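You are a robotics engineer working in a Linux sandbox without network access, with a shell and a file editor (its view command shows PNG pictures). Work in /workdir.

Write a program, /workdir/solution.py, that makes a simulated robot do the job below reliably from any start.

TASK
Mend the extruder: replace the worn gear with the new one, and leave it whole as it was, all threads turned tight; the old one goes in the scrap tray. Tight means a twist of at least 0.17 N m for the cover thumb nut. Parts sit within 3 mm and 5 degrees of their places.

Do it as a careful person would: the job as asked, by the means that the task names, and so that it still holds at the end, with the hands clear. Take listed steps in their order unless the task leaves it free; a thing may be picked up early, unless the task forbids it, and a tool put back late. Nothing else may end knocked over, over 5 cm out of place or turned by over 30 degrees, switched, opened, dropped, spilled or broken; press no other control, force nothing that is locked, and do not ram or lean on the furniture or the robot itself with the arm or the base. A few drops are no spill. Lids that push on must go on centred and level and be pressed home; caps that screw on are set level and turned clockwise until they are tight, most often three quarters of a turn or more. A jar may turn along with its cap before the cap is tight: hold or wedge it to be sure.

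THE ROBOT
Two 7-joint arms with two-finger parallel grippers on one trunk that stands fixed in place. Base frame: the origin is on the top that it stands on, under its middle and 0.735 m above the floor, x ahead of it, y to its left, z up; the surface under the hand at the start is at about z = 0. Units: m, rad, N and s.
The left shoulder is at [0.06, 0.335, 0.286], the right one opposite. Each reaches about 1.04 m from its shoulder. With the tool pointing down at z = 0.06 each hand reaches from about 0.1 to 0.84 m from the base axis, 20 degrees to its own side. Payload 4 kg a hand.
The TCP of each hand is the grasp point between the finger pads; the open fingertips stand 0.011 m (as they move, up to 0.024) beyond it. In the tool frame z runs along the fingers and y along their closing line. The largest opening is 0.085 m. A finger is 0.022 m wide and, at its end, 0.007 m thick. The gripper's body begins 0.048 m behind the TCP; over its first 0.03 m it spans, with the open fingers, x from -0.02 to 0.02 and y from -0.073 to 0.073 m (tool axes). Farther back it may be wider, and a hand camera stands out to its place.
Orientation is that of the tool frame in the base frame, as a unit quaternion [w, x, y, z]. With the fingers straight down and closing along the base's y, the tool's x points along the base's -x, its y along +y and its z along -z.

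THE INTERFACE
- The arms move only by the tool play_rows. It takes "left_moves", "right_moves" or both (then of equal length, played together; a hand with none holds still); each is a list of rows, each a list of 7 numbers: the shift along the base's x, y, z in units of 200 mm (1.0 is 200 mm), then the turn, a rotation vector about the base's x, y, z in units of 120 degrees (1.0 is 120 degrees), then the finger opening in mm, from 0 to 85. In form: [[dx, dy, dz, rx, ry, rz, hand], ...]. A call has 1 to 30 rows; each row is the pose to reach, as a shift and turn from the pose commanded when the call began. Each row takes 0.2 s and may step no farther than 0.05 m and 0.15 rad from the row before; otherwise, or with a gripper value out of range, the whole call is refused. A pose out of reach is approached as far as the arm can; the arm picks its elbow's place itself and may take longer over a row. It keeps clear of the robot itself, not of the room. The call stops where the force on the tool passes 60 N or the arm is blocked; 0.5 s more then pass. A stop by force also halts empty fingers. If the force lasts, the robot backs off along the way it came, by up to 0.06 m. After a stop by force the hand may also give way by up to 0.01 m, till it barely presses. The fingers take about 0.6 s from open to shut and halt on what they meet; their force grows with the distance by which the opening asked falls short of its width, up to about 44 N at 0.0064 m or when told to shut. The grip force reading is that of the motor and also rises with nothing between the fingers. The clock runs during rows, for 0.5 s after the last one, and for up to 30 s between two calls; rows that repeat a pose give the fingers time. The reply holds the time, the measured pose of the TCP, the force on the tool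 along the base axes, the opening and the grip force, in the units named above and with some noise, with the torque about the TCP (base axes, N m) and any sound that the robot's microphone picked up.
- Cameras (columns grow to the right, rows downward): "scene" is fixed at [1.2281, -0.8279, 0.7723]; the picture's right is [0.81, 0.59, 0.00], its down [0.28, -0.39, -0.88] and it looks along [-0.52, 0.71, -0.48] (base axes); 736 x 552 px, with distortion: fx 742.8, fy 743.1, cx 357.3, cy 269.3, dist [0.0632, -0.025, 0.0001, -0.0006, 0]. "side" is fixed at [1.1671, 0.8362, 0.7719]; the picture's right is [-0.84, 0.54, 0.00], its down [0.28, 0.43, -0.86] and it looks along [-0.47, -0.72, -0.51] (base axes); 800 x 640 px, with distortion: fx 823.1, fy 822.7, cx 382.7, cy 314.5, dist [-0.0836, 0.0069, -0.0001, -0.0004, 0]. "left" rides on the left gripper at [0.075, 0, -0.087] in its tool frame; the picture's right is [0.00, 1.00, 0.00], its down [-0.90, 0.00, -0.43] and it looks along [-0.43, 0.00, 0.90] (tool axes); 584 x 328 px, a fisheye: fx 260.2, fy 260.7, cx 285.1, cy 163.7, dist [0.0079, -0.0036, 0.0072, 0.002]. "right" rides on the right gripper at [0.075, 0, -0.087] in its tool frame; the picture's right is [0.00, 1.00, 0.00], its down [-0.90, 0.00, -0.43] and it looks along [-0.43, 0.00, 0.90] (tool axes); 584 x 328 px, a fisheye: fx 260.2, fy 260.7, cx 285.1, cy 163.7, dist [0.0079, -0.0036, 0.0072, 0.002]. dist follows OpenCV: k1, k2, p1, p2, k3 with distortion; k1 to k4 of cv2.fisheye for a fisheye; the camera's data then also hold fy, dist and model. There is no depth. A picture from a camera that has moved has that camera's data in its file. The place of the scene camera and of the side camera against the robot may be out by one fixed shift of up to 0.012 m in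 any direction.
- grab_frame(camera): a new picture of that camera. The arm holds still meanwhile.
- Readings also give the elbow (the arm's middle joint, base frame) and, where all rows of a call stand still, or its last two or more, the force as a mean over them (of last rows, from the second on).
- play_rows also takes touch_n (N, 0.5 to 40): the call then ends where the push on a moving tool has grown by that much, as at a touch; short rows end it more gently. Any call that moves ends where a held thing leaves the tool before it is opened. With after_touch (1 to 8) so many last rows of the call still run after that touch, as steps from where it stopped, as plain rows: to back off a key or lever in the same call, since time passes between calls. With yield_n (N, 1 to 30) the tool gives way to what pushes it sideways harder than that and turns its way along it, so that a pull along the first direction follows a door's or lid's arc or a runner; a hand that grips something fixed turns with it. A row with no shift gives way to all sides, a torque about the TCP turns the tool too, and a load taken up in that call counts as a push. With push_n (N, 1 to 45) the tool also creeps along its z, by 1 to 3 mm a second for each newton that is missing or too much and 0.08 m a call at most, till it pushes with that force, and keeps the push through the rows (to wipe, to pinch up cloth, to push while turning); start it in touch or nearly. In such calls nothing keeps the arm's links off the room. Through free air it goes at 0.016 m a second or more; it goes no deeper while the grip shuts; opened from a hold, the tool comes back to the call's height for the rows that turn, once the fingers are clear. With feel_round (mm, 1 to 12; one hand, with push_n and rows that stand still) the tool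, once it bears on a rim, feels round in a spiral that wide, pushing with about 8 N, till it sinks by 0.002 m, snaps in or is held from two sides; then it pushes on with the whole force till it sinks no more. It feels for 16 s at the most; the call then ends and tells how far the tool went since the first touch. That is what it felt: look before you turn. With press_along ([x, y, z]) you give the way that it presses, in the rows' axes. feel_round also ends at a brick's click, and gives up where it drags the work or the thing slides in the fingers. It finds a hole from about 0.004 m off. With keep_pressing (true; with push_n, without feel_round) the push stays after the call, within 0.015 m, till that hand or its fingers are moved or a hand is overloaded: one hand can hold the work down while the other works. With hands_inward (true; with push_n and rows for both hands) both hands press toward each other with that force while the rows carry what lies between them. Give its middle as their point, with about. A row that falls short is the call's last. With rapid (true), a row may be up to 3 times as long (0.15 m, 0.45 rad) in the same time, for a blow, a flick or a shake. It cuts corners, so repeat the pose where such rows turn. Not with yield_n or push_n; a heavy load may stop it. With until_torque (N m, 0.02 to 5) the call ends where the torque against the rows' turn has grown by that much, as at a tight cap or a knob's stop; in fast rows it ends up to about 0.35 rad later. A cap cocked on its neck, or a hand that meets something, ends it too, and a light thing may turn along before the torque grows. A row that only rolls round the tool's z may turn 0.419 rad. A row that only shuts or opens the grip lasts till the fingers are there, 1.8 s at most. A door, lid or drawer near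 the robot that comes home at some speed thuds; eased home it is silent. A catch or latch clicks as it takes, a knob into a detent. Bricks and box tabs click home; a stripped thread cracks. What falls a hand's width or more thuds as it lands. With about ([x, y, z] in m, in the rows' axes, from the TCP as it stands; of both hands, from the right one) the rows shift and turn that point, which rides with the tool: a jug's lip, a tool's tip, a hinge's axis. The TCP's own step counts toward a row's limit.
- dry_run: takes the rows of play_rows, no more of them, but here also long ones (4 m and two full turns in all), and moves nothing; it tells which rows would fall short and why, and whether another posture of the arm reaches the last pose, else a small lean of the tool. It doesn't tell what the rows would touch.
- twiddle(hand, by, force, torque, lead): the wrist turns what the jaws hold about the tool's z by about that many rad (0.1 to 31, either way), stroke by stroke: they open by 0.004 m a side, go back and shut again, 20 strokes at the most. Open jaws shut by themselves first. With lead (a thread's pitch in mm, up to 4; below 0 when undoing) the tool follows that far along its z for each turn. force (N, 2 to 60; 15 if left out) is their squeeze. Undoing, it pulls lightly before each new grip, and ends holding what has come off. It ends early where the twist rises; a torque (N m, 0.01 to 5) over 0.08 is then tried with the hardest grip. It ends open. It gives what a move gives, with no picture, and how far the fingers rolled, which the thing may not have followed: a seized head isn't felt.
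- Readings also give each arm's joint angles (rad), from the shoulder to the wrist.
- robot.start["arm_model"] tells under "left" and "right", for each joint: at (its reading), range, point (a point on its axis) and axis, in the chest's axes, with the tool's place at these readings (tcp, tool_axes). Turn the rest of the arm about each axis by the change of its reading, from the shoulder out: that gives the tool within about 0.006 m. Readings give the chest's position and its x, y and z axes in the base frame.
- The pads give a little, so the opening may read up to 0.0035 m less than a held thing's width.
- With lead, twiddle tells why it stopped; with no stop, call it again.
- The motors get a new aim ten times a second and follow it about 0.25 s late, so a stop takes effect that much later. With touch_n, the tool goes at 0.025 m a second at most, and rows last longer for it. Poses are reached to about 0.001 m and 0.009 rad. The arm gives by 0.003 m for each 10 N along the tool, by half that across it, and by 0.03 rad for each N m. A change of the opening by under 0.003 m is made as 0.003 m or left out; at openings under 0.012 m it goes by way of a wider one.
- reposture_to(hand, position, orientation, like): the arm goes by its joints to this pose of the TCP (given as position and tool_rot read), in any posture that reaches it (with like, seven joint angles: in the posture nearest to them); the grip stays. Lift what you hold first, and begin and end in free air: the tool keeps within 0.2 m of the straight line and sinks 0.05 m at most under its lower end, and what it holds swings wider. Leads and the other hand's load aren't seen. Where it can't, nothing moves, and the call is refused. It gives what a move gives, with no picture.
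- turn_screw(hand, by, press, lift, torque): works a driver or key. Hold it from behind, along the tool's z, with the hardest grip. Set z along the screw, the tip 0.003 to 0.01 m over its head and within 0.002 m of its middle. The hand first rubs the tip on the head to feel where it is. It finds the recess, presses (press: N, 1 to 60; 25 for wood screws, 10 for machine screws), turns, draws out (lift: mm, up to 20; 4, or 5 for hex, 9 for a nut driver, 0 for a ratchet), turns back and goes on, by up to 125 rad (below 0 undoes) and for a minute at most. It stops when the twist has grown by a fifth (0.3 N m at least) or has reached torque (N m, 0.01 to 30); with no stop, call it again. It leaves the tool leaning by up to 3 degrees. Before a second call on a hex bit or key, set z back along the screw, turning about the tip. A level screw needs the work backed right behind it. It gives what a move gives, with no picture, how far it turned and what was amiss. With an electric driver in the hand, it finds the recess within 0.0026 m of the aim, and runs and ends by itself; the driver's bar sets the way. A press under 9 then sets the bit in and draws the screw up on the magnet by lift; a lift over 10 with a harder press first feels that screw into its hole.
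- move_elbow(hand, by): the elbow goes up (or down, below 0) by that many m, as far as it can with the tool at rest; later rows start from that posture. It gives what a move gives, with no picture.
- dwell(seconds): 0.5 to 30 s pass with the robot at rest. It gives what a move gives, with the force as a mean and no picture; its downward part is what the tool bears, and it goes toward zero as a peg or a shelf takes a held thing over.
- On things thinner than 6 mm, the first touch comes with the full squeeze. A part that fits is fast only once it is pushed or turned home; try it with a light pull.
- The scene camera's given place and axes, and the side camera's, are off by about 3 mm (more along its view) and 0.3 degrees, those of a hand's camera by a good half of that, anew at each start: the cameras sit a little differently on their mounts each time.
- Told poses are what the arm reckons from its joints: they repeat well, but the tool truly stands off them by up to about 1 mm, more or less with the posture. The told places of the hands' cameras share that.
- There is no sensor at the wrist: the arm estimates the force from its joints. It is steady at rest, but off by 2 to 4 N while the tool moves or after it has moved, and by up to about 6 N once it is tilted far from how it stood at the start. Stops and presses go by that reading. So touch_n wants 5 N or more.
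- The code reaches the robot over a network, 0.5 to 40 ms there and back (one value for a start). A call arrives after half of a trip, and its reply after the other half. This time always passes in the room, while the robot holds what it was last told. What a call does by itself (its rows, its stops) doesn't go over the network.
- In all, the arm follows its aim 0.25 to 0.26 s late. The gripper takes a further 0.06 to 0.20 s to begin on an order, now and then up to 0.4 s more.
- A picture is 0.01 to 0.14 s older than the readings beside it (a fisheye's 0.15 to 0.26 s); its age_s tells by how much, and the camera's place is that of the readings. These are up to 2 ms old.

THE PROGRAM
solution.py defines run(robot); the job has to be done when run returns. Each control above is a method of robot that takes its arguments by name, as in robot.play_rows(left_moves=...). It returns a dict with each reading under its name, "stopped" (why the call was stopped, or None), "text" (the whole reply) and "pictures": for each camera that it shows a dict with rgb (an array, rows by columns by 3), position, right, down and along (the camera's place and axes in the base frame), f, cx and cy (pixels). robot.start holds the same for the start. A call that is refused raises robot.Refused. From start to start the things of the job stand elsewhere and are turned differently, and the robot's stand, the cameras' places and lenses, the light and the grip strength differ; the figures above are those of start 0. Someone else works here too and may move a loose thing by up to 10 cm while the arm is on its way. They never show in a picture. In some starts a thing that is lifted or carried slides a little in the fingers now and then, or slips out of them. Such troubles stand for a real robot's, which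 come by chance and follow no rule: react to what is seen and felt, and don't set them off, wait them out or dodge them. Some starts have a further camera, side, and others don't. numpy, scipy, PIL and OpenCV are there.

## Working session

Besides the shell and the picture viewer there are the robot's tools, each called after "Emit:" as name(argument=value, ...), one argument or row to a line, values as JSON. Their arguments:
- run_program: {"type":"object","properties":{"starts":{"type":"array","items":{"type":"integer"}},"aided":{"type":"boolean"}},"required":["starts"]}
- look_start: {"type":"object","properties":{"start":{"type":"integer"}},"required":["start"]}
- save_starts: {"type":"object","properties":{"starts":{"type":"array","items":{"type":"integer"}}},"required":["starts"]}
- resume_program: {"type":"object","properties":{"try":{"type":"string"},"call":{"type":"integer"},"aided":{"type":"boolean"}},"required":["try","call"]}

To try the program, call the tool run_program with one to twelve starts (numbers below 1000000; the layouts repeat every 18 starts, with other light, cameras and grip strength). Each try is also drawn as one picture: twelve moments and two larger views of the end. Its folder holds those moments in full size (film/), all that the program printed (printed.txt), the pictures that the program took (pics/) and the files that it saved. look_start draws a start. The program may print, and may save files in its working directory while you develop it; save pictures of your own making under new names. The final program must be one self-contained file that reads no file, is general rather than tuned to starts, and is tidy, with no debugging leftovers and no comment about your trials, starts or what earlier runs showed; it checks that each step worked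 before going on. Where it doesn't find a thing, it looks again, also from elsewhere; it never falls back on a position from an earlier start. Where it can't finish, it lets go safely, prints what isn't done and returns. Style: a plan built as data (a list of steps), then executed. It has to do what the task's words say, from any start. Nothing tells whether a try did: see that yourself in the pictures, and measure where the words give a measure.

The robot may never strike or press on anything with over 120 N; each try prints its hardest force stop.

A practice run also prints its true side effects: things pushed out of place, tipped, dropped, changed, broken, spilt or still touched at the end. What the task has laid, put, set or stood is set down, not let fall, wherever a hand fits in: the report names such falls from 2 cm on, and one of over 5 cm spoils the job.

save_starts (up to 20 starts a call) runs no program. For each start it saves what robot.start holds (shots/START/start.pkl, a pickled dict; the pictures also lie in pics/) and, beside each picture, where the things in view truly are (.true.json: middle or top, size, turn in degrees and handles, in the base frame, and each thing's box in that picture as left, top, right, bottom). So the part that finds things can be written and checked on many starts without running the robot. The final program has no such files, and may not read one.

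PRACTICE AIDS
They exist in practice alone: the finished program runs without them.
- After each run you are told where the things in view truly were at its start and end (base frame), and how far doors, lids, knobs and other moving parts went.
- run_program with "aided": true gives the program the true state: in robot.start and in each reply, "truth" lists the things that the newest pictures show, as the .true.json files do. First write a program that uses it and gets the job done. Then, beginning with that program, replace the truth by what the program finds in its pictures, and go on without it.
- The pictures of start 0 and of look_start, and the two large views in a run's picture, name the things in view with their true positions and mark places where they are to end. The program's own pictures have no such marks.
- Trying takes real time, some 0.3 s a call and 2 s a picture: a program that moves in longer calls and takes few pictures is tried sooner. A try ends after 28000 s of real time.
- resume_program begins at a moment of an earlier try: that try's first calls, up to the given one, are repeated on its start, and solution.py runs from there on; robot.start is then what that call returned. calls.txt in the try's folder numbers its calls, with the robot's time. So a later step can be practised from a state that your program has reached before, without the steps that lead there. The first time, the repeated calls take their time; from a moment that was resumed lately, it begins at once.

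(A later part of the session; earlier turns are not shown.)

```bash
cd /workdir; ls; wc -l src/*.py; cat build.sh; cat dev/x.py; cat dev/mkx.py; cat dev/inject.py
```

```text
__pycache__
build.sh
dev
pics
runs
shots
solution.py
src
src_v018
src_v021
start0
v
  116 src/a_head.py
  216 src/b_parts.py
  206 src/c_view.py
  224 src/d_arm.py
  644 src/e_job.py
   71 src/z_dev.py
 1477 total
#!/bin/bash
cd /workdir; cat src/a_head.py src/b_parts.py src/c_view.py src/d_arm.py src/e_job.py > solution.py
[ "$1" = dev ] && cat src/z_dev.py >> solution.py
python3 -m py_compile solution.py && wc -l solution.py
def run(robot):
    job = restore(robot); idler = job.things["idler"]; idler.lost = True
    troubles = (Setback, robot.Refused)
    def get(job, thing): job.take(thing, job.right); job.park(job.right)
    print(carry_out(job, (get, "idler"), troubles))
    print(true_near(job.right, "idler"))
# mkx.py RUN CALL START experiment.py : dev build + restored state + experiment
import sys,pickle,subprocess,base64
run,call,start,exp=sys.argv[1],int(sys.argv[2]),int(sys.argv[3]),sys.argv[4]
subprocess.run(['/workdir/build.sh','dev'])
st=pickle.load(open(f'/workdir/runs/{run}/state{call:03d}.pk','rb'))
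s0=pickle.load(open(f'/workdir/shots/{start%18}/start.pkl','rb'))
keep={k:s0[k] for k in ('arm_model','chest position')}; keep['cams']=list(s0['pictures'])
blob=base64.b64encode(pickle.dumps((st,keep))).decode()
open('/workdir/solution.py','a').write(f'''
import base64
_st,_keep=pickle.loads(base64.b64decode("{blob}"))
class _Proxy:
    def __init__(s,r): s.r=r; s.start={{**_keep,**r.start,"pictures":dict.fromkeys(_keep["cams"])}}
    def __getattr__(s,k): return getattr(s.r,k)
def restore(robot):
    job=Job(_Proxy(robot)); job.frame=Pose(*_st["frame"]); job.white=_st["white"]
    for s,(sh,ey,jw) in _st["arms"].items(): job.arms[s].camera_shift=sh; job.arms[s].jaws=jw
    for n,(se,po,un) in _st["things"].items():
        t=job.things[n]; t.seated=se; t.pose=po and Pose(*po); t.undone=un
    return job
def true_near(arm,name,p=None):
    r=arm.call("grab_frame",camera=arm.side); p=arm.pose.p if p is None else p
    return min([t for t in r["truth"] if name in t["name"]],key=lambda t:np.hypot(*(np.array(t["centre"][:2])-p[:2])))
'''+open(exp).read())


# ================= fault injection (practice only) =================
_rng = [None]; _drops = {}
_glide = Arm.glide
def _glide2(self, target):
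    j = _job[0]
    if _rng[0] is None: _rng[0] = np.random.default_rng(int(abs(self.readings["right_position"][0] * 1e4 + self.readings["left_position"][2] * 1e7)) + SEED)
    rng = _rng[0]
    if self.held and self.aim.apart(target) > 0.04 and _drops.get(self.held.name, 0) < 1 and rng.random() < RATE:
        kind = self.held.kind; out = np.c_[kind.outline.points, np.zeros(len(kind.outline.points))]
        for t in rng.random(12):
            spin = Rotation.from_matrix(target.R @ self.aim.R.T).as_rotvec()
            mid = Pose(self.aim.p + t * (target.p - self.aim.p), turn(spin * t) @ self.aim.R)
            part = (mid @ self.grip).at_height(BOARD_TOP)
            room = clearance(part.place(out)[None], j.blocks(self.held))[0]
            if room > ROOM * MM:
                _drops[self.held.name] = 1
                _glide(self, mid); LOG("!! INJECT drop", self.held.name, _p(part), "room %.0f" % (room * 1e3))
                z = [0.0] * 6
                self.call("play_rows", **{self.side + "_moves": [z + [min(self.opening * 1e3 + 8, 85)]] * 4 + [z + [0.0]] * 4})
                break
    return _glide(self, target)
Arm.glide = _glide2
SEED, RATE, ROOM = 0, 0.45, 3
```

```bash
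cd /workdir; cat src/a_head.py src/b_parts.py
```

```text
"""Mend the extruder: strip it, scrap the worn gear, fit the new one and build it up again.

Every frame used here has z up. A part's frame lies in the middle of its underside. A hand's
frame lies at its TCP, with y along the closing line and the camera on its -x side. The
extruder's frame lies on the table under the gear shaft, with y along the cover and x along
the idler's handle.
"""
from dataclasses import dataclass, replace
from itertools import islice

import cv2
import numpy as np
from scipy.ndimage import map_coordinates
from scipy.optimize import differential_evolution
from scipy.spatial.transform import Rotation

MM = 0.001
DEG = np.pi / 180
UP = np.array([0.0, 0.0, 1.0])


# ---------------------------------------------------------------- geometry

def turn(vector):
    return Rotation.from_rotvec(vector).as_matrix()


def wrap(angle, period=2 * np.pi):
    return (angle + period / 2) % period - period / 2


@dataclass
class Pose:
    p: np.ndarray
    R: np.ndarray

    def __matmul__(self, other):
        return Pose(self.place(other.p), self.R @ other.R)

    def place(self, points):
        return points @ self.R.T + self.p

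    def inverse(self):
        return Pose(-self.R.T @ self.p, self.R.T)

    def raised(self, height):
        return Pose(self.p + height * UP, self.R)

    def at_height(self, z):
        return self.raised(z - self.p[2])

    def levelled(self):
        return upright(*self.p, self.yaw)

    def apart(self, other):
        """The level distance to another pose."""
        return np.hypot(*(self.p - other.p)[:2])

    @property
    def yaw(self):
        return np.arctan2(self.R[1, 0] - self.R[0, 1], self.R[0, 0] + self.R[1, 1])

    @property
    def tilt(self):
        return np.arccos(np.clip(self.R[2, 2], -1, 1))


def upright(x=0.0, y=0.0, z=0.0, yaw=0.0):
    return Pose(np.array([x, y, z], float), turn(yaw * UP))


@dataclass
class Rim:
    """An upright wall of a part, as points with normals that lead out of the material."""
    points: np.ndarray
    normals: np.ndarray
    low: float
    high: float


def round_rim(radius, low, high, at=(0, 0), hole=False):
    """A circle, given in mm."""
    count = 4 * int(np.clip(radius, 6, 12))
    angles = (np.arange(count) + 0.5) * 2 * np.pi / count
    normals = np.c_[np.cos(angles), np.sin(angles)]
    return Rim((at + radius * normals) * MM, -normals if hole else normals, low * MM, high * MM)


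def straight_rim(sides, low, high):
    """Sides (x0, y0, x1, y1) that have the material on their left, given in mm."""
    points, normals = [], []
    for side in np.array(sides, float):
        along = side[2:] - side[:2]
        length = np.hypot(*along)
        count = int(np.ceil(length / 3))
        points += [side[:2] + along * (i + 0.5) / count for i in range(count)]
        normals += [[along[1] / length, -along[0] / length]] * count
    return Rim(np.array(points) * MM, np.array(normals), low * MM, high * MM)


def square_rim(x0, y0, x1, y1, low, high):
    """A rectangle, given in mm."""
    return straight_rim([(x0, y0, x1, y0), (x1, y0, x1, y1), (x1, y1, x0, y1), (x0, y1, x0, y0)],
                        low, high)


def box_rim(half_x, half_y, corner, low, high):
    """A rectangle with round corners, given in mm."""
    x, y = half_x - corner, half_y - corner
    sides = straight_rim([(half_x, -y, half_x, y), (x, half_y, -x, half_y),
                          (-half_x, y, -half_x, -y), (-x, -half_y, x, -half_y)], low, high)
    arcs = round_rim(corner, low, high)
    corners = arcs.points + np.sign(arcs.normals) * [x * MM, y * MM]
    return Rim(np.r_[sides.points, corners], np.r_[sides.normals, arcs.normals],
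               sides.low, sides.high)

# ---------------------------------------------------------------- the things of the job

WIDEST = 85 * MM
FINGER_HALF_WIDTH = 11 * MM


def finger_length(opening):
    """How far the fingertips stand below the TCP."""
    return 23.4 * MM - 12.4 * MM * ((opening - 12 * MM) / (73 * MM)) ** 2


@dataclass(eq=False)
class Grasp:
    """A way to hold a part: the hand's pose in the part's frame and the width between the pads."""
    hand: Pose
    width: float

    @property
    def opening(self):
        return min(self.width + 14 * MM, WIDEST)


def grasp_at(x, y, z, width, yaw=-90):
    """A grasp, given in mm and degrees."""
    return Grasp(upright(x * MM, y * MM, z * MM, yaw * DEG), width * MM)


@dataclass(frozen=True)
class Colour:
    hue: float
    saturation: tuple = (0.3, 1.0)


DARK, RED, TEAL = Colour(None), Colour(2 * DEG), Colour(182 * DEG)
YELLOW, BROWN = Colour(43 * DEG, (0.5, 1.0)), Colour(26 * DEG, (0.15, 0.5))
BRASS = Colour(43 * DEG)


@dataclass
class Piece:
    """A convex piece of a part. Without a colour it only hides what lies behind it."""
    points: np.ndarray
    colour: Colour = None


def drum(radius, low, high, y=0):
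    """Points on the edges of a cylinder, given in mm."""
    return np.array([(radius * np.cos(angle), y + radius * np.sin(angle), z)
                     for angle in np.arange(0, 360, 15) * DEG for z in (low, high)]) * MM


def brick(xs, ys, zs):
    """The corners of a box, given in mm."""
    return np.array([(x, y, z) for x in xs for y in ys for z in zs]) * MM


@dataclass(eq=False)
class Kind:
    """What a thing looks like and how it is held."""
    outline: Rim
    details: list               # the rims by which its pose is measured
    height: float
    colour: Colour
    period: float = 0.0         # the turn after which it looks the same, 0 if round
    teeth: int = 0
    grasps: tuple = ()          # the one for fitting it, then others for getting it out of a corner
    lead_in: float = 0.0        # how far it slides down its shaft, pins or studs
    falls: tuple = ()           # the tilts about its x axis at which it rests if it falls over
    pieces: tuple = ()          # its shape for telling those apart, the widest piece first
    swings: tuple = ()          # once fallen: the hand's poses before and after a quarter turn

    @property
    def colours(self):
        return list({piece.colour for piece in self.pieces if piece.colour} | {self.colour})

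    @property
    def turns(self):
        """The turns about its axis that make no difference."""
        step = 2 * np.pi / self.teeth if self.teeth else self.period or 15 * DEG
        return [upright(yaw=yaw) for yaw in np.arange(0, 2 * np.pi - 1e-6, step)]


def fallen(kind, tilt):
    """The kind of thing that a part is while it lies tilted back about its x axis."""
    shapes = [piece.points @ turn([-tilt, 0, 0]).T for piece in kind.pieces]
    low, high = np.concatenate(shapes).min(axis=0), np.concatenate(shapes).max(axis=0)
    middle = (shapes[0].min(axis=0) + shapes[0].max(axis=0)) / 2
    origin = np.array([0, middle[1], low[2]])
    low, high, width = low - origin, high - origin, high[0] - low[0]
    pivot = upright((low[0] + high[0]) / 2, 0, middle[2] - origin[2])
    quarter = Pose(np.zeros(3), turn([90 * DEG, 0, 0]))
    swings = []
    for yaw, lean in ((-90 * DEG, 35 * DEG), (90 * DEG, 55 * DEG)):     # less on the camera's side
        # The fingertips' corners clear the board at first, and all but touch it at the end.
        tips = np.array([0, FINGER_HALF_WIDTH * np.cos(lean) + low[1] - 2 * MM,
                         FINGER_HALF_WIDTH * np.sin(lean) - pivot.p[2] + MM])
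        hand = Pose(tips, turn([-lean, 0, 0])) @ upright(z=finger_length(width), yaw=yaw)
        swings.append((pivot @ hand, pivot.at_height(-low[1]) @ quarter @ hand))
    grasp = Grasp(pivot @ upright(z=finger_length(width) - 4 * MM, yaw=-90 * DEG), width)
    return Kind(square_rim(*low[:2] / MM, *high[:2] / MM, 0, high[2] / MM), [], high[2],
                kind.colour, kind.period if tilt == np.pi else 2 * np.pi,
                grasps=(grasp, *kind.grasps[1:]), swings=swings,
                pieces=[replace(piece, points=shape - origin)
                        for piece, shape in zip(kind.pieces, shapes)])


def gear_kind(colour):
    hub = [round_rim(7.7, 25, 25), round_rim(4.46, 25, 25, hole=True)]
    return Kind(round_rim(19, 0, 8), hub, 25 * MM, colour, teeth=20,
                grasps=(grasp_at(0, 0, 34.5, 16),), lead_in=37 * MM, falls=(128 * DEG, np.pi),
                pieces=(Piece(drum(21.2, 0, 8), colour), Piece(drum(8, 8, 25), colour)))


NEW_GEAR, WORN_GEAR = gear_kind(YELLOW), gear_kind(BROWN)
NUT = Kind(round_rim(12.2, 0, 14), [round_rim(11.9, 0.5, 14), round_rim(3, 14, 14)], 14 * MM, DARK,
           grasps=(grasp_at(0, 0, 25.5, 24.6),), lead_in=7 * MM, falls=(np.pi / 2, np.pi),
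           pieces=(Piece(drum(12.3, 4, 14), DARK), Piece(drum(8.5, 0, 4), BRASS)))
BEARING = Kind(round_rim(13, 0, 9), [round_rim(12.5, 9, 9), round_rim(6.2, 9, 9, hole=True)],
               9 * MM, DARK, grasps=(grasp_at(0, 0, 24.5, 28),), lead_in=13 * MM)
COVER_RIMS = [box_rim(24, 62, 11, 0, 6), round_rim(14.4, 0, 6, hole=True),
              round_rim(7.9, 0, 6, (0, -30.9), hole=True),
              round_rim(7.9, 0, 6, (0, 30.9), hole=True)]
COVER = Kind(COVER_RIMS[0], COVER_RIMS, 6 * MM, TEAL, period=np.pi, lead_in=14 * MM,
             grasps=(grasp_at(0, 0, 16.5, 48), grasp_at(0, 38, 16.5, 48),
                     grasp_at(16.6, 0, 24, 14.7)))
IDLER_RIMS = [straight_rim([(-27, -6, -6, -6), (6, -6, 26, -6), (27, -4, 46, -4), (46, -3, 46, 3),
                            (46, 4, 27, 4), (26, 6, -27, 6), (-27, 5, -27, -5)], 0, 11),
              round_rim(3, 11, 11, (-21, 0), hole=True), round_rim(3, 11, 11, (21, 0), hole=True)]
IDLER = Kind(IDLER_RIMS[0], IDLER_RIMS, 11 * MM, RED, period=2 * np.pi, lead_in=15 * MM,
             grasps=(grasp_at(9.5, 0, 16.5, 73), grasp_at(20, 0, 26, 12, yaw=0),
                     grasp_at(-20, 0, 26, 12, yaw=0)),
             falls=(np.pi / 2, np.pi),
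             pieces=(Piece(brick((-27, 27), (-6, 6), (0, 11)), RED),
                     Piece(brick((27, 46), (-4, 4), (0, 11)), RED),
                     Piece(brick((-4, 4), (-10, -6), (0, 1)), RED),
                     Piece(brick((-4, 4), (-10, -6), (10, 11)), RED),
                     Piece(drum(6, 1, 10, y=-12))))
TRAY_RIM = box_rim(50, 42.5, 6, 0, 24)
TRAY = Kind(TRAY_RIM, [TRAY_RIM], 24 * MM, RED, period=np.pi)
TRAY_FLOOR = 4 * MM
PITCH = 1 * MM
STUD_TIP = 5.7 * MM     # how far above its seat a nut rests before the thread takes it


@dataclass(eq=False)
class Thing:
    """A thing of the job, and what is known of it."""
    name: str
    kind: Kind
    seat: Pose = None           # its place in the extruder's frame
    seated: bool = False
    pose: Pose = None           # where it was last seen or left, in the base frame
    lost: bool = False          # it has to be looked for, near that pose first
    undone: float = 0.0         # of a nut: how far it has been turned back, at most

    def __post_init__(self):
        self.postures = [self.kind] + [fallen(self.kind, tilt) for tilt in self.kind.falls]


def job_things():
    return {thing.name: thing for thing in [
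        Thing("first nut", NUT, upright(0, -0.052, 0.101), seated=True),
        Thing("second nut", NUT, upright(0, 0.052, 0.101), seated=True),
        Thing("cover", COVER, upright(0, 0, 0.095), seated=True),
        Thing("bearing", BEARING, upright(0, 0, 0.094), seated=True),
        Thing("idler", IDLER, upright(0, 0.0263, 0.080), seated=True),
        Thing("worn gear", WORN_GEAR, upright(0, 0, 0.069), seated=True),
        Thing("new gear", NEW_GEAR, upright(0, 0, 0.069)),
        Thing("tray", TRAY)]}


def box_distance(points, half):
    """The level distance of points from a centred box, below 0 inside it."""
    outside = np.abs(points[..., :2]) - half
    return np.linalg.norm(np.maximum(outside, 0), axis=-1) + np.minimum(outside.max(axis=-1), 0)


@dataclass
class Block:
    """The room that something takes up: an upright box with its pose in the middle of its top."""
    pose: Pose
    half: tuple
    corner: float = 0.0
    hollow: bool = False

    def distance(self, points):
        local = self.pose.inverse().place(points)
        gap = box_distance(local, np.subtract(self.half, self.corner)) - self.corner
        if self.hollow:
            gap = np.maximum(gap, -gap - 3 * MM)
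        return np.where(local[..., 2] < 4 * MM, gap, 1.0)


def block_of(kind, pose):
    low, high = kind.outline.points.min(axis=0), kind.outline.points.max(axis=0)
    return Block(pose.levelled() @ upright(*(low + high) / 2, kind.height), (high - low) / 2,
                 0 if kind.period else high[0], kind is TRAY)


def clearance(points, blocks):
    """For each row of points, the least level distance to the blocks that are as high."""
    return np.min([np.ones(points.shape[:-1])] + [block.distance(points) for block in blocks],
                  axis=(0, -1))


# The service board and what is fixed to it, in the extruder's frame: the extruder's foot, its
# body and the idler's handle, the two rails of the cover's rest and a peg.
BOARD_TOP = 0.011
BOARD_HALF = np.array([0.15, 0.30])
FIXTURES = [Block(upright(0, 0, 0.020), (0.042, 0.072)),
            Block(upright(0, 0, 0.110), (0.028, 0.066)),
            Block(upright(0.037, 0.026, 0.091), (0.010, 0.004)),
            Block(upright(-0.108, -0.117, 0.020), (0.014, 0.004)),
            Block(upright(-0.108, -0.199, 0.020), (0.014, 0.004)),
            Block(upright(-0.031, -0.124, 0.040), (0.007, 0.007))]
COVER_REST = upright(-0.108, -0.158, 0.020)
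```

```bash
cd /workdir; cat src/c_view.py src/d_arm.py
```

```text
# ---------------------------------------------------------------- seeing

def ramp(value, zero, one):
    return np.clip((value - zero) / (one - zero), 0, 1)


class View:
    """One picture, and the finding of known things in it."""

    def __init__(self, picture, white=1.0, shift=0.0):
        self.data = picture
        self.rgb = picture["rgb"].astype(np.float32) / np.float32(white)
        self.position = np.array(picture["position"]) + shift
        self.axes = np.stack([picture["right"], picture["down"], picture["along"]], axis=1)
        self.known_cues = {}

    def pixels(self, points):
        x, y, z = np.moveaxis((points - self.position) @ self.axes, -1, 0)
        k = self.data["dist"]
        if self.data["model"] == "fisheye":
            radius = np.hypot(x, y) + 1e-9
            angle = np.arctan2(radius, z)
            scale = angle * np.polyval([k[3], k[2], k[1], k[0], 1], angle ** 2) / radius
            u, v = x * scale, y * scale
        else:
            x, y = x / z, y / z
            r2 = x * x + y * y
            scale = np.polyval([k[4], k[1], k[0], 1], np.minimum(r2, 1))
            u = x * scale + 2 * k[2] * x * y + k[3] * (r2 + 2 * x * x)
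            v = y * scale + 2 * k[3] * x * y + k[2] * (r2 + 2 * y * y)
        return self.data["f"] * u + self.data["cx"], self.data["fy"] * v + self.data["cy"]

    def sample(self, image, points):
        u, v = self.pixels(points)
        return map_coordinates(image, [v, u], order=1, cval=0.0)

    def grey_of(self, points):
        """The colour in which this camera shows the grey surface at these points."""
        colours = np.stack([self.sample(self.rgb[..., i], points) for i in range(3)], axis=1)
        top = colours.max(axis=1)
        plain = (top > 0) & (top - colours.min(axis=1) < 0.25 * top)
        colours, top = colours[plain], top[plain]
        return np.median(colours[top >= np.median(top)], axis=0) if len(top) > 10 else None

    def cues(self, colour):
        """Two images: how like the colour each pixel is, and a linear one for exact edges."""
        if colour not in self.known_cues:
            self.known_cues[colour] = self.dark_cues() if colour is DARK else self.hue_cues(colour)
        return self.known_cues[colour]

    def dark_cues(self):
        """Unlike a shadow, a dark part is less blue than the board round it."""
        red, _, blue = np.moveaxis(cv2.GaussianBlur(np.log(self.rgb + 0.02), (0, 0), 1.2), -1, 0)
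        warmth, bright = red - blue, self.rgb.max(axis=-1)
        cue = warmth - 0.04 * blue
        board = np.float32((np.abs(warmth) < 0.07) & (bright > 0.15))
        usual = cv2.blur(cue * board, (81, 81)) / (cv2.blur(board, (81, 81)) + 0.05)
        grey = ramp(warmth, 0.3, 0.2) * ramp(bright, 1.25, 0.9) * ramp(bright, 0.06, 0.12)
        return 1.5 * ramp(cue - usual, 0.02, 0.11) * grey, np.clip(1 - bright, -0.2, 1)

    def hue_cues(self, colour):
        red, green, blue = np.moveaxis(self.rgb, -1, 0)
        bright = self.rgb.max(axis=-1)
        chroma = (red - (green + blue) / 2 + 0.866j * (green - blue)) * np.exp(-1j * colour.hue)
        saturation = np.abs(chroma) / (bright + 0.05 * bright.mean())
        low, high = colour.saturation
        not_too_vivid = ramp(saturation, high + 0.1, high)
        like = ramp(np.abs(np.angle(chroma)), 20 * DEG, 12 * DEG)
        like *= ramp(saturation, 0.7 * low, 1.2 * low) * not_too_vivid
        return like, np.maximum(chroma.real - 0.6 * np.abs(chroma.imag), 0) * not_too_vivid

    def wall_seen(self, rim, pose):
        """How wide the wall looks at each point of a rim; below 0 where it faces away."""
        eye = pose.inverse().place(self.position)
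        return ((eye[:2] - rim.points) * rim.normals).sum(axis=1) / eye[2] * (rim.high - rim.low)

    def outline_pairs(self, kind, pose):
        """Points just inside the thing's outline, and their partners just outside it."""
        rim = kind.outline
        gap = (5 if kind.teeth else 2.5) * MM
        blur = 4 * np.linalg.norm(pose.p - self.position) / self.data["f"]
        outer_z = np.where(self.wall_seen(rim, pose) > 0, rim.low, rim.high)
        return (np.c_[rim.points - gap * rim.normals, np.full(len(outer_z), rim.high)],
                np.c_[rim.points + max(gap, blur) * rim.normals, outer_z])

    def edge_pairs(self, kind, pose):
        """Close pairs of points that straddle each visible edge of the thing."""
        inner, outer = [], []
        for rim in kind.details:
            wall = self.wall_seen(rim, pose)
            wide = wall > 3 * MM
            for z, seen in ((rim.high, wide | (wall < 0.3 * MM)), (rim.low, wide)):
                points, normals = rim.points[seen], rim.normals[seen]
                for gap in (0.4 * MM, 1.0 * MM):
                    inner.append(np.c_[points - gap * normals, np.full(len(points), z)])
                    outer.append(np.c_[points + gap * normals, np.full(len(points), z)])
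        return np.concatenate(inner), np.concatenate(outer)

    def match(self, kind, pose, share=0.7):
        """How well the thing's outline stands out at this pose, over that share of its length."""
        like = self.cues(kind.colour)[0]
        inner, outer = (self.sample(like, pose.place(p)) for p in self.outline_pairs(kind, pose))
        return np.quantile(inner - outer, 1 - share)

    def fit(self, kind, guess, leeway, axes=np.eye(3)):
        """The best pose within leeway (x, y, z, then turns about them) of the guess."""
        image = self.cues(kind.colour)[1]
        pairs = np.stack(self.edge_pairs(kind, guess)) @ guess.R.T
        free = np.flatnonzero(leeway)

        def spread(values):
            change = np.zeros((values.shape[1], 6))
            change[:, free] = values.T * np.array(leeway)[free]
            return guess.p + change[:, :3] @ axes.T, turn(change[:, 3:] @ axes.T)

        def cost(values):
            places, turns = spread(values)
            points = pairs[:, None] @ turns.transpose(0, 2, 1) + places[:, None]
            inner, outer = self.sample(image, points)
            contrast = np.maximum(inner - outer, 0).mean(axis=1)
            return -contrast * (1 - 0.02 * (values ** 2).sum(axis=0))

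        best = differential_evolution(cost, [(-1, 1)] * len(free), popsize=12, maxiter=80,
                                      tol=5e-4, recombination=0.9, seed=0, polish=False,
                                      x0=np.zeros(len(free)), vectorized=True,
                                      updating="deferred")
        places, turns = spread(best.x[:, None])
        pose = Pose(places[0], turns[0] @ guess.R)
        return pose @ upright(yaw=self.tooth_angle(kind, pose)) if kind.teeth else pose

    def tooth_angle(self, kind, pose):
        """The turn from the x axis of a gear's pose to its nearest tooth."""
        angles = np.arange(360) * DEG
        ring = np.c_[np.cos(angles), np.sin(angles), np.zeros(360)] * 19.5 * MM + 2.5 * MM * UP
        like = self.sample(self.cues(kind.colour)[1], pose.place(ring))
        return np.angle(like @ np.exp(1j * kind.teeth * angles)) / kind.teeth

    def candidates(self, kind, centre, reach):
        """Rough poses of the thing, upright at the height of centre and within reach of it."""
        cell = 2 * MM
        rim, like = kind.outline, np.max([self.cues(colour)[0] for colour in kind.colours], axis=0)
        size = int(np.hypot(*rim.points.T).max() / cell) + 6
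        half = (np.array(reach) / cell).astype(int) + size
        grid = np.moveaxis(np.mgrid[-half[0]:half[0] + 1, -half[1]:half[1] + 1], 0, -1) * cell
        planes = [np.dstack([grid, np.full(grid.shape[:2], z)]) for z in (rim.low, rim.high)]
        planes = planes[1:] if kind is BEARING else planes
        plan = np.min([self.sample(like, centre.place(plane)) for plane in planes], axis=0)
        yaws = np.arange(-0.5 * kind.period, 0.5 * kind.period, 7.5 * DEG) if kind.period else [0]
        scores = []
        for yaw in yaws:
            kernel = np.zeros((2 * size + 1, 2 * size + 1), np.float32)
            for gap in (-4 * MM, -2.5 * MM, 3 * MM, 5 * MM):
                points = (rim.points + gap * rim.normals) @ turn(yaw * UP)[:2, :2].T
                cells = np.round(points / cell).astype(int) + size
                np.add.at(kernel, tuple(cells.T), -np.sign(gap) / (2 * len(points)))
            scores.append(cv2.filter2D(plan, -1, kernel)[size:-size, size:-size])
        score, which = np.max(scores, axis=0), np.argmax(scores, axis=0)
        peaks = np.argwhere(score >= np.maximum(cv2.dilate(score, np.ones((11, 11))), 0.25))
        peaks = peaks[np.argsort(-score[tuple(peaks.T)])]
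        return [centre @ upright(*grid[i + size, j + size], 0, yaws[which[i, j]]) for i, j in peaks]

    def find(self, kind, centre, reach):
        return self.clearest(kind, self.candidates(kind, centre, reach)[:4])

    def clearest(self, kind, rough_poses):
        """The exact pose, near one of these, at which the thing is seen most clearly, or None."""
        leeway = [5 * MM, 5 * MM, 0, 0, 0, 6 * DEG if kind.period else 0]
        poses = [self.fit(kind, pose, leeway) for pose in rough_poses]
        best = max(poses, key=lambda pose: self.match(kind, pose), default=None)
        return best if best is not None and self.match(kind, best) > 0.5 else None

    def agreement(self, kind, pose):
        """How well the part's pieces, drawn at this pose, stand out in their colours."""
        eye = pose.inverse().place(self.position)
        colours, drawn = kind.colours, np.zeros(self.rgb.shape[:2], np.uint8)
        for piece in sorted(kind.pieces, key=lambda p: -np.linalg.norm(p.points.mean(0) - eye)):
            corners = np.int32(16 * np.stack(self.pixels(pose.place(piece.points)), axis=1))
            label = colours.index(piece.colour) + 1 if piece.colour else 0
            cv2.fillConvexPoly(drawn, cv2.convexHull(corners), label, shift=4)
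        reach = 2 * int(np.ceil(3 * MM * self.data["f"] / np.linalg.norm(eye))) + 1
        x, y, width, height = cv2.boundingRect(drawn)
        box = np.s_[max(y - reach, 0):y + height + reach, max(x - reach, 0):x + width + reach]
        drawn = drawn[box]
        border = (cv2.dilate(drawn, np.ones((reach, reach))) > 0) & (drawn == 0)
        likes = np.minimum([0 * drawn] + [self.cues(colour)[0][box] for colour in colours], 1)
        if not border.any():
            return 0.0
        return np.choose(drawn, likes)[drawn > 0].mean() - likes.max(axis=0)[border].mean()

    def shows_plainly(self, pose):
        """Whether a hand camera shows this place above the dark fingers and off the dark margin."""
        (u, v), data = self.pixels(pose.p), self.data
        return v < data["cy"] + 0.04 * data["fy"] and abs(u - data["cx"]) < 0.85 * data["f"]


def fit_posture(views, kind, rough, swivel):
    """How well the part agrees with all views in this posture near a rough pose, and where."""
    def pose_of(values):
        return rough @ upright(values[0], values[1], 0, values[2])

    best = differential_evolution(
        lambda values: -np.mean([view.agreement(kind, pose_of(values)) for view in views]),
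        [(-15 * MM, 15 * MM), (-15 * MM, 15 * MM), (-swivel, swivel)],
        popsize=15, maxiter=40, tol=2e-3, recombination=0.9, seed=0, polish=False)
    return -best.fun, kind, pose_of(best.x)


# ---------------------------------------------------------------- moving

class Setback(Exception):
    """A step did not work out and has to be tried again."""


FINGERS_DOWN = np.diag([-1.0, 1.0, -1.0])
TRAVEL_HEIGHT = 0.168
WAITING_HEIGHT = 0.35
REACH = 0.675
WRIST_RANGE = 2.55
ELBOW_UP = [0.0, 0.2, 0.0, 1.6, 0.0, 1.3, 1.5]      # joint angles that are far from all limits


def gripper_shape(opening):
    """Points on the fingers, links, body, wrist and camera, and on the camera's line of sight."""
    half, tips = opening / 2, -finger_length(opening) - 2 * MM
    sides = [(0.011, half, tips), (0.011, half + 0.013, tips), (0.014, half + 0.022, 0.005),
             (0.020, half + 0.032, 0.028), (0.030, 0.030, 0.080), (0.065, 0.020, 0.078)]
    points = [(x * i, y * j, z) for x, y, z in sides for i in (-1, 0, 1) for j in (-1, 1)]
    camera = [(-0.097, -0.02, 0.080), (-0.097, 0.02, 0.080), (-0.025, 0, 0.03), (-0.04, 0, 0.06)]
    wrist = [(0.045 * i, 0.045 * j, z) for i in (-1, 1) for j in (-1, 0, 1) for z in (0.13, 0.17)]
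    return np.array(points + camera + wrist)


class Arm:
    """One arm, moved by absolute poses of its hand."""

    def __init__(self, robot, side, readings):
        self.robot, self.side, self.readings = robot, side, readings
        model = readings["arm_model"][side]
        self.shoulder = np.add(readings["chest position"], model["point"][1])
        self.wrist_sense = -np.sign(np.dot(model["axis"][6], model["tool_axes"][2]))
        self.easy_yaw = np.sign(self.shoulder[1]) * 90 * DEG    # the camera toward the other arm
        self.camera_shift = np.zeros(3)
        self.cramped = False    # a joint has come to its end
        self.held = None        # the thing in the fingers
        self.grasp = None       # how it was taken
        self.grip = None        # its pose in the hand's frame
        self.jaws = min(self.opening, WIDEST)
        self.aim, self.landings = self.pose, 1

    @property
    def pose(self):
        w, x, y, z = self.readings[self.side + "_tool_rot"]
        return Pose(np.array(self.readings[self.side + "_position"]),
                    Rotation.from_quat([x, y, z, w]).as_matrix() @ FINGERS_DOWN)

    @property
    def opening(self):
        return self.readings[self.side + "_opening"]

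    @property
    def wrist(self):
        """The last joint's angle, counted anticlockwise from above."""
        return self.wrist_sense * self.readings[self.side + "_joint angles"][6]

    @property
    def waiting_pose(self):
        return upright(0.43, 1.1 * self.shoulder[1], WAITING_HEIGHT, self.easy_yaw)

    def stretch(self, pose):
        return np.hypot(*(pose.p - self.shoulder)[:2])

    def within(self, reach, pose):
        """The pose, drawn in toward the shoulder if it lies farther out than that."""
        excess = max(1 - reach / self.stretch(pose), 0)
        return Pose(pose.p - (pose.p - self.shoulder) * [excess, excess, 0], pose.R)

    def wrist_for(self, pose):
        """About where the wrist would stand with the hand at this pose."""
        here, there = self.aim.p - self.shoulder, pose.p - self.shoulder
        swing = np.arctan2(there[1], there[0]) - np.arctan2(here[1], here[0])
        return wrap(self.wrist + pose.yaw - self.aim.yaw - swing)

    def strain(self, pose):
        """How awkward this pose of the hand is."""
        return abs(wrap(pose.yaw - self.easy_yaw)) + 10 * max(abs(self.wrist_for(pose)) - 2.3, 0)

    def call(self, control, **arguments):
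        reply = getattr(self.robot, control)(**arguments)
        self.readings.update(reply)
        return reply

    def play(self, steps, **options):
        """Plays rows of (shift, rotation vector, opening) and returns why they stopped."""
        rows = [[*map(float, shift / 0.2), *map(float, spin / (120 * DEG)), float(jaws / MM)]
                for shift, spin, jaws in steps]
        reply = self.call("play_rows", **{self.side + "_moves": rows}, **options)
        shift, spin, self.jaws = steps[-1]
        fell_short = "out of reach" in reply["text"]
        if reply["stopped"] and "touch_n" in options and not spin.any():
            part = (self.pose.p - self.aim.p) @ shift / (shift @ shift)
            self.aim = Pose(self.aim.p + part * shift, self.aim.R)
        elif reply["stopped"] or fell_short:
            self.aim, self.landings = self.pose, 1
        else:
            self.aim = Pose(self.aim.p + shift, turn(spin) @ self.aim.R)
        if self.held and (self.opening < 0.6 * self.grasp.width or "left the tool" in reply["text"]):
            thing, self.held = self.held, None
            thing.pose, thing.seated, thing.lost = self.pose @ self.grip, False, True
            raise Setback(f"the {thing.name} slipped out of the fingers")
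        if fell_short:
            self.cramped = True
            raise Setback(f"the {self.side} hand could not reach its aim")
        return reply["stopped"]

    def move(self, target, step=0.04, **options):
        """A straight move that ends at rest. Returns why it stopped early, if it did."""
        while True:
            shift = target.p - self.aim.p
            spin = Rotation.from_matrix(target.R @ self.aim.R.T).as_rotvec()
            if "touch_n" in options and np.linalg.norm(spin) < 0.01:
                spin = np.zeros(3)
            count = int(np.ceil(max(np.linalg.norm(shift) / step, np.linalg.norm(spin) / 0.14, 1)))
            parts = [min(i / count, 1) for i in range(1, min(count + 1, 30) + 1)]
            stopped = self.play([(shift * t, spin * t, self.jaws) for t in parts], **options)
            if stopped or parts[-1] == 1:
                return stopped

    def glide(self, target):
        """A move through free air. Each landing tells a little better where the arm aims."""
        if self.move(target):
            raise Setback(f"the {self.side} hand met something on its way")
        error = self.pose.p - self.aim.p
        self.landings = 1 if np.linalg.norm(error) > 2 * MM else min(self.landings + 1, 4)
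        spin = Rotation.from_matrix(self.pose.R @ self.aim.R.T).as_rotvec()
        self.aim = Pose(self.aim.p + error / self.landings, turn(spin / self.landings) @ self.aim.R)

    def roll(self, angle, jaws=None, at=None, **options):
        """Sets the fingers, rights the hand at a place close by, then rolls it about its axis."""
        jaws = self.jaws if jaws is None else jaws
        hand = self.aim if at is None else upright(*at.p, self.aim.yaw)
        count, still = int(np.ceil(abs(angle) / 0.4)), np.zeros(3)
        if at is not None:
            self.jaws = jaws
            self.play([(still, still, jaws)])
            self.move(hand)
        steps = [(still, hand.R[:, 2] * angle * i / max(count, 1), jaws) for i in range(count + 1)]
        return self.play(steps, **options)

    def set_jaws(self, opening):
        self.play([(np.zeros(3), np.zeros(3), opening)] * 2)

    def close_on(self, grasp):
        """Shuts the fingers and tells whether they found what the grasp is meant for."""
        self.set_jaws(0)
        return abs(self.opening - grasp.width) < 2.5 * MM

    def let_go(self):
        self.held = None
        self.set_jaws(self.grasp.opening)

    def rise(self, height=TRAVEL_HEIGHT):
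        if self.aim.p[2] < height - 2 * MM:
            self.glide(self.aim.levelled().at_height(height))

    def travel(self, target, jaws=None):
        """Up, across and down to the target, turning the way that the wrist allows."""
        far = self.aim.apart(target) > 8 * MM or abs(wrap(target.yaw - self.aim.yaw)) > 15 * DEG
        if far:
            self.rise()
        self.jaws = self.jaws if jaws is None else jaws
        if far:
            roll = self.wrist_for(target) - self.wrist
            if abs(roll) > 1.2 and self.roll(roll):
                raise Setback(f"the {self.side} hand met something on its way")
            if target.p[2] < TRAVEL_HEIGHT - 2 * MM:
                self.glide(target.at_height(TRAVEL_HEIGHT))
        self.glide(target)

    def stand_by(self):
        if self.aim.apart(self.waiting_pose) > 0.02:
            self.travel(self.waiting_pose)

    def unwind(self):
        """Goes to the waiting pose by the joints, into a posture that leaves them all room."""
        if self.aim.p[2] < (0.25 if self.cramped else WAITING_HEIGHT - 0.02):
            self.rise()
            self.glide(self.within(0.58, self.aim.levelled()).at_height(WAITING_HEIGHT))
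        self.cramped = False
        x, y, z, w = Rotation.from_matrix(self.waiting_pose.R @ FINGERS_DOWN).as_quat().tolist()
        try:
            self.call("reposture_to", hand=self.side, position=self.waiting_pose.p.tolist(),
                      orientation=[w, x, y, z], like=ELBOW_UP)
            self.aim, self.landings = self.pose, 1
        except self.robot.Refused:
            self.stand_by()

    def feel_down(self, target, beyond, force, gently_from=10 * MM):
        """Sinks to the target or a little beyond, by touch. Returns how far above it that ended."""
        for _ in range(3):
            before, stopped = self.pose.p[2], None
            if before - target.p[2] > gently_from + 5 * MM:
                stopped = self.move(target.raised(gently_from), 5 * MM, touch_n=force)
            if not stopped and self.aim.p[2] - target.p[2] + beyond > 0.1 * MM:
                stopped = self.move(target.raised(-beyond), 2 * MM, touch_n=force)
            if not stopped or self.pose.p[2] - target.p[2] < 2 * MM or before - self.pose.p[2] < MM:
                break
        return self.pose.p[2] - target.p[2]

    def relax(self):
        """Takes the sideways strain off something that the fingers hold in its seat."""
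        strain = (self.pose.p - self.aim.p) * [1, 1, 0]
        if np.linalg.norm(strain) > 0.5 * MM:
            self.move(Pose(self.aim.p + 1.3 * strain, self.aim.R))

    def tug(self):
        """Pulls lightly on the nut in the fingers and tells whether it came along."""
        start, height = self.aim, self.pose.p[2]
        self.move(start.raised(5 * MM), 2.5 * MM)
        if self.pose.p[2] - height > 3.6 * MM:
            return True
        self.move(start, 5 * MM)
        return False

    def twiddle(self, angle, torque):
        """Screws on in short strokes. Returns how far, and whether that torque was reached."""
        reply = self.call("twiddle", hand=self.side, by=angle, force=20, torque=torque,
                          lead=PITCH / MM)
        self.aim, self.landings, self.jaws = self.pose, 1, self.opening
        return abs(reply["fingers rolled"]), "torque asked" in (reply["stopped"] or "")
```

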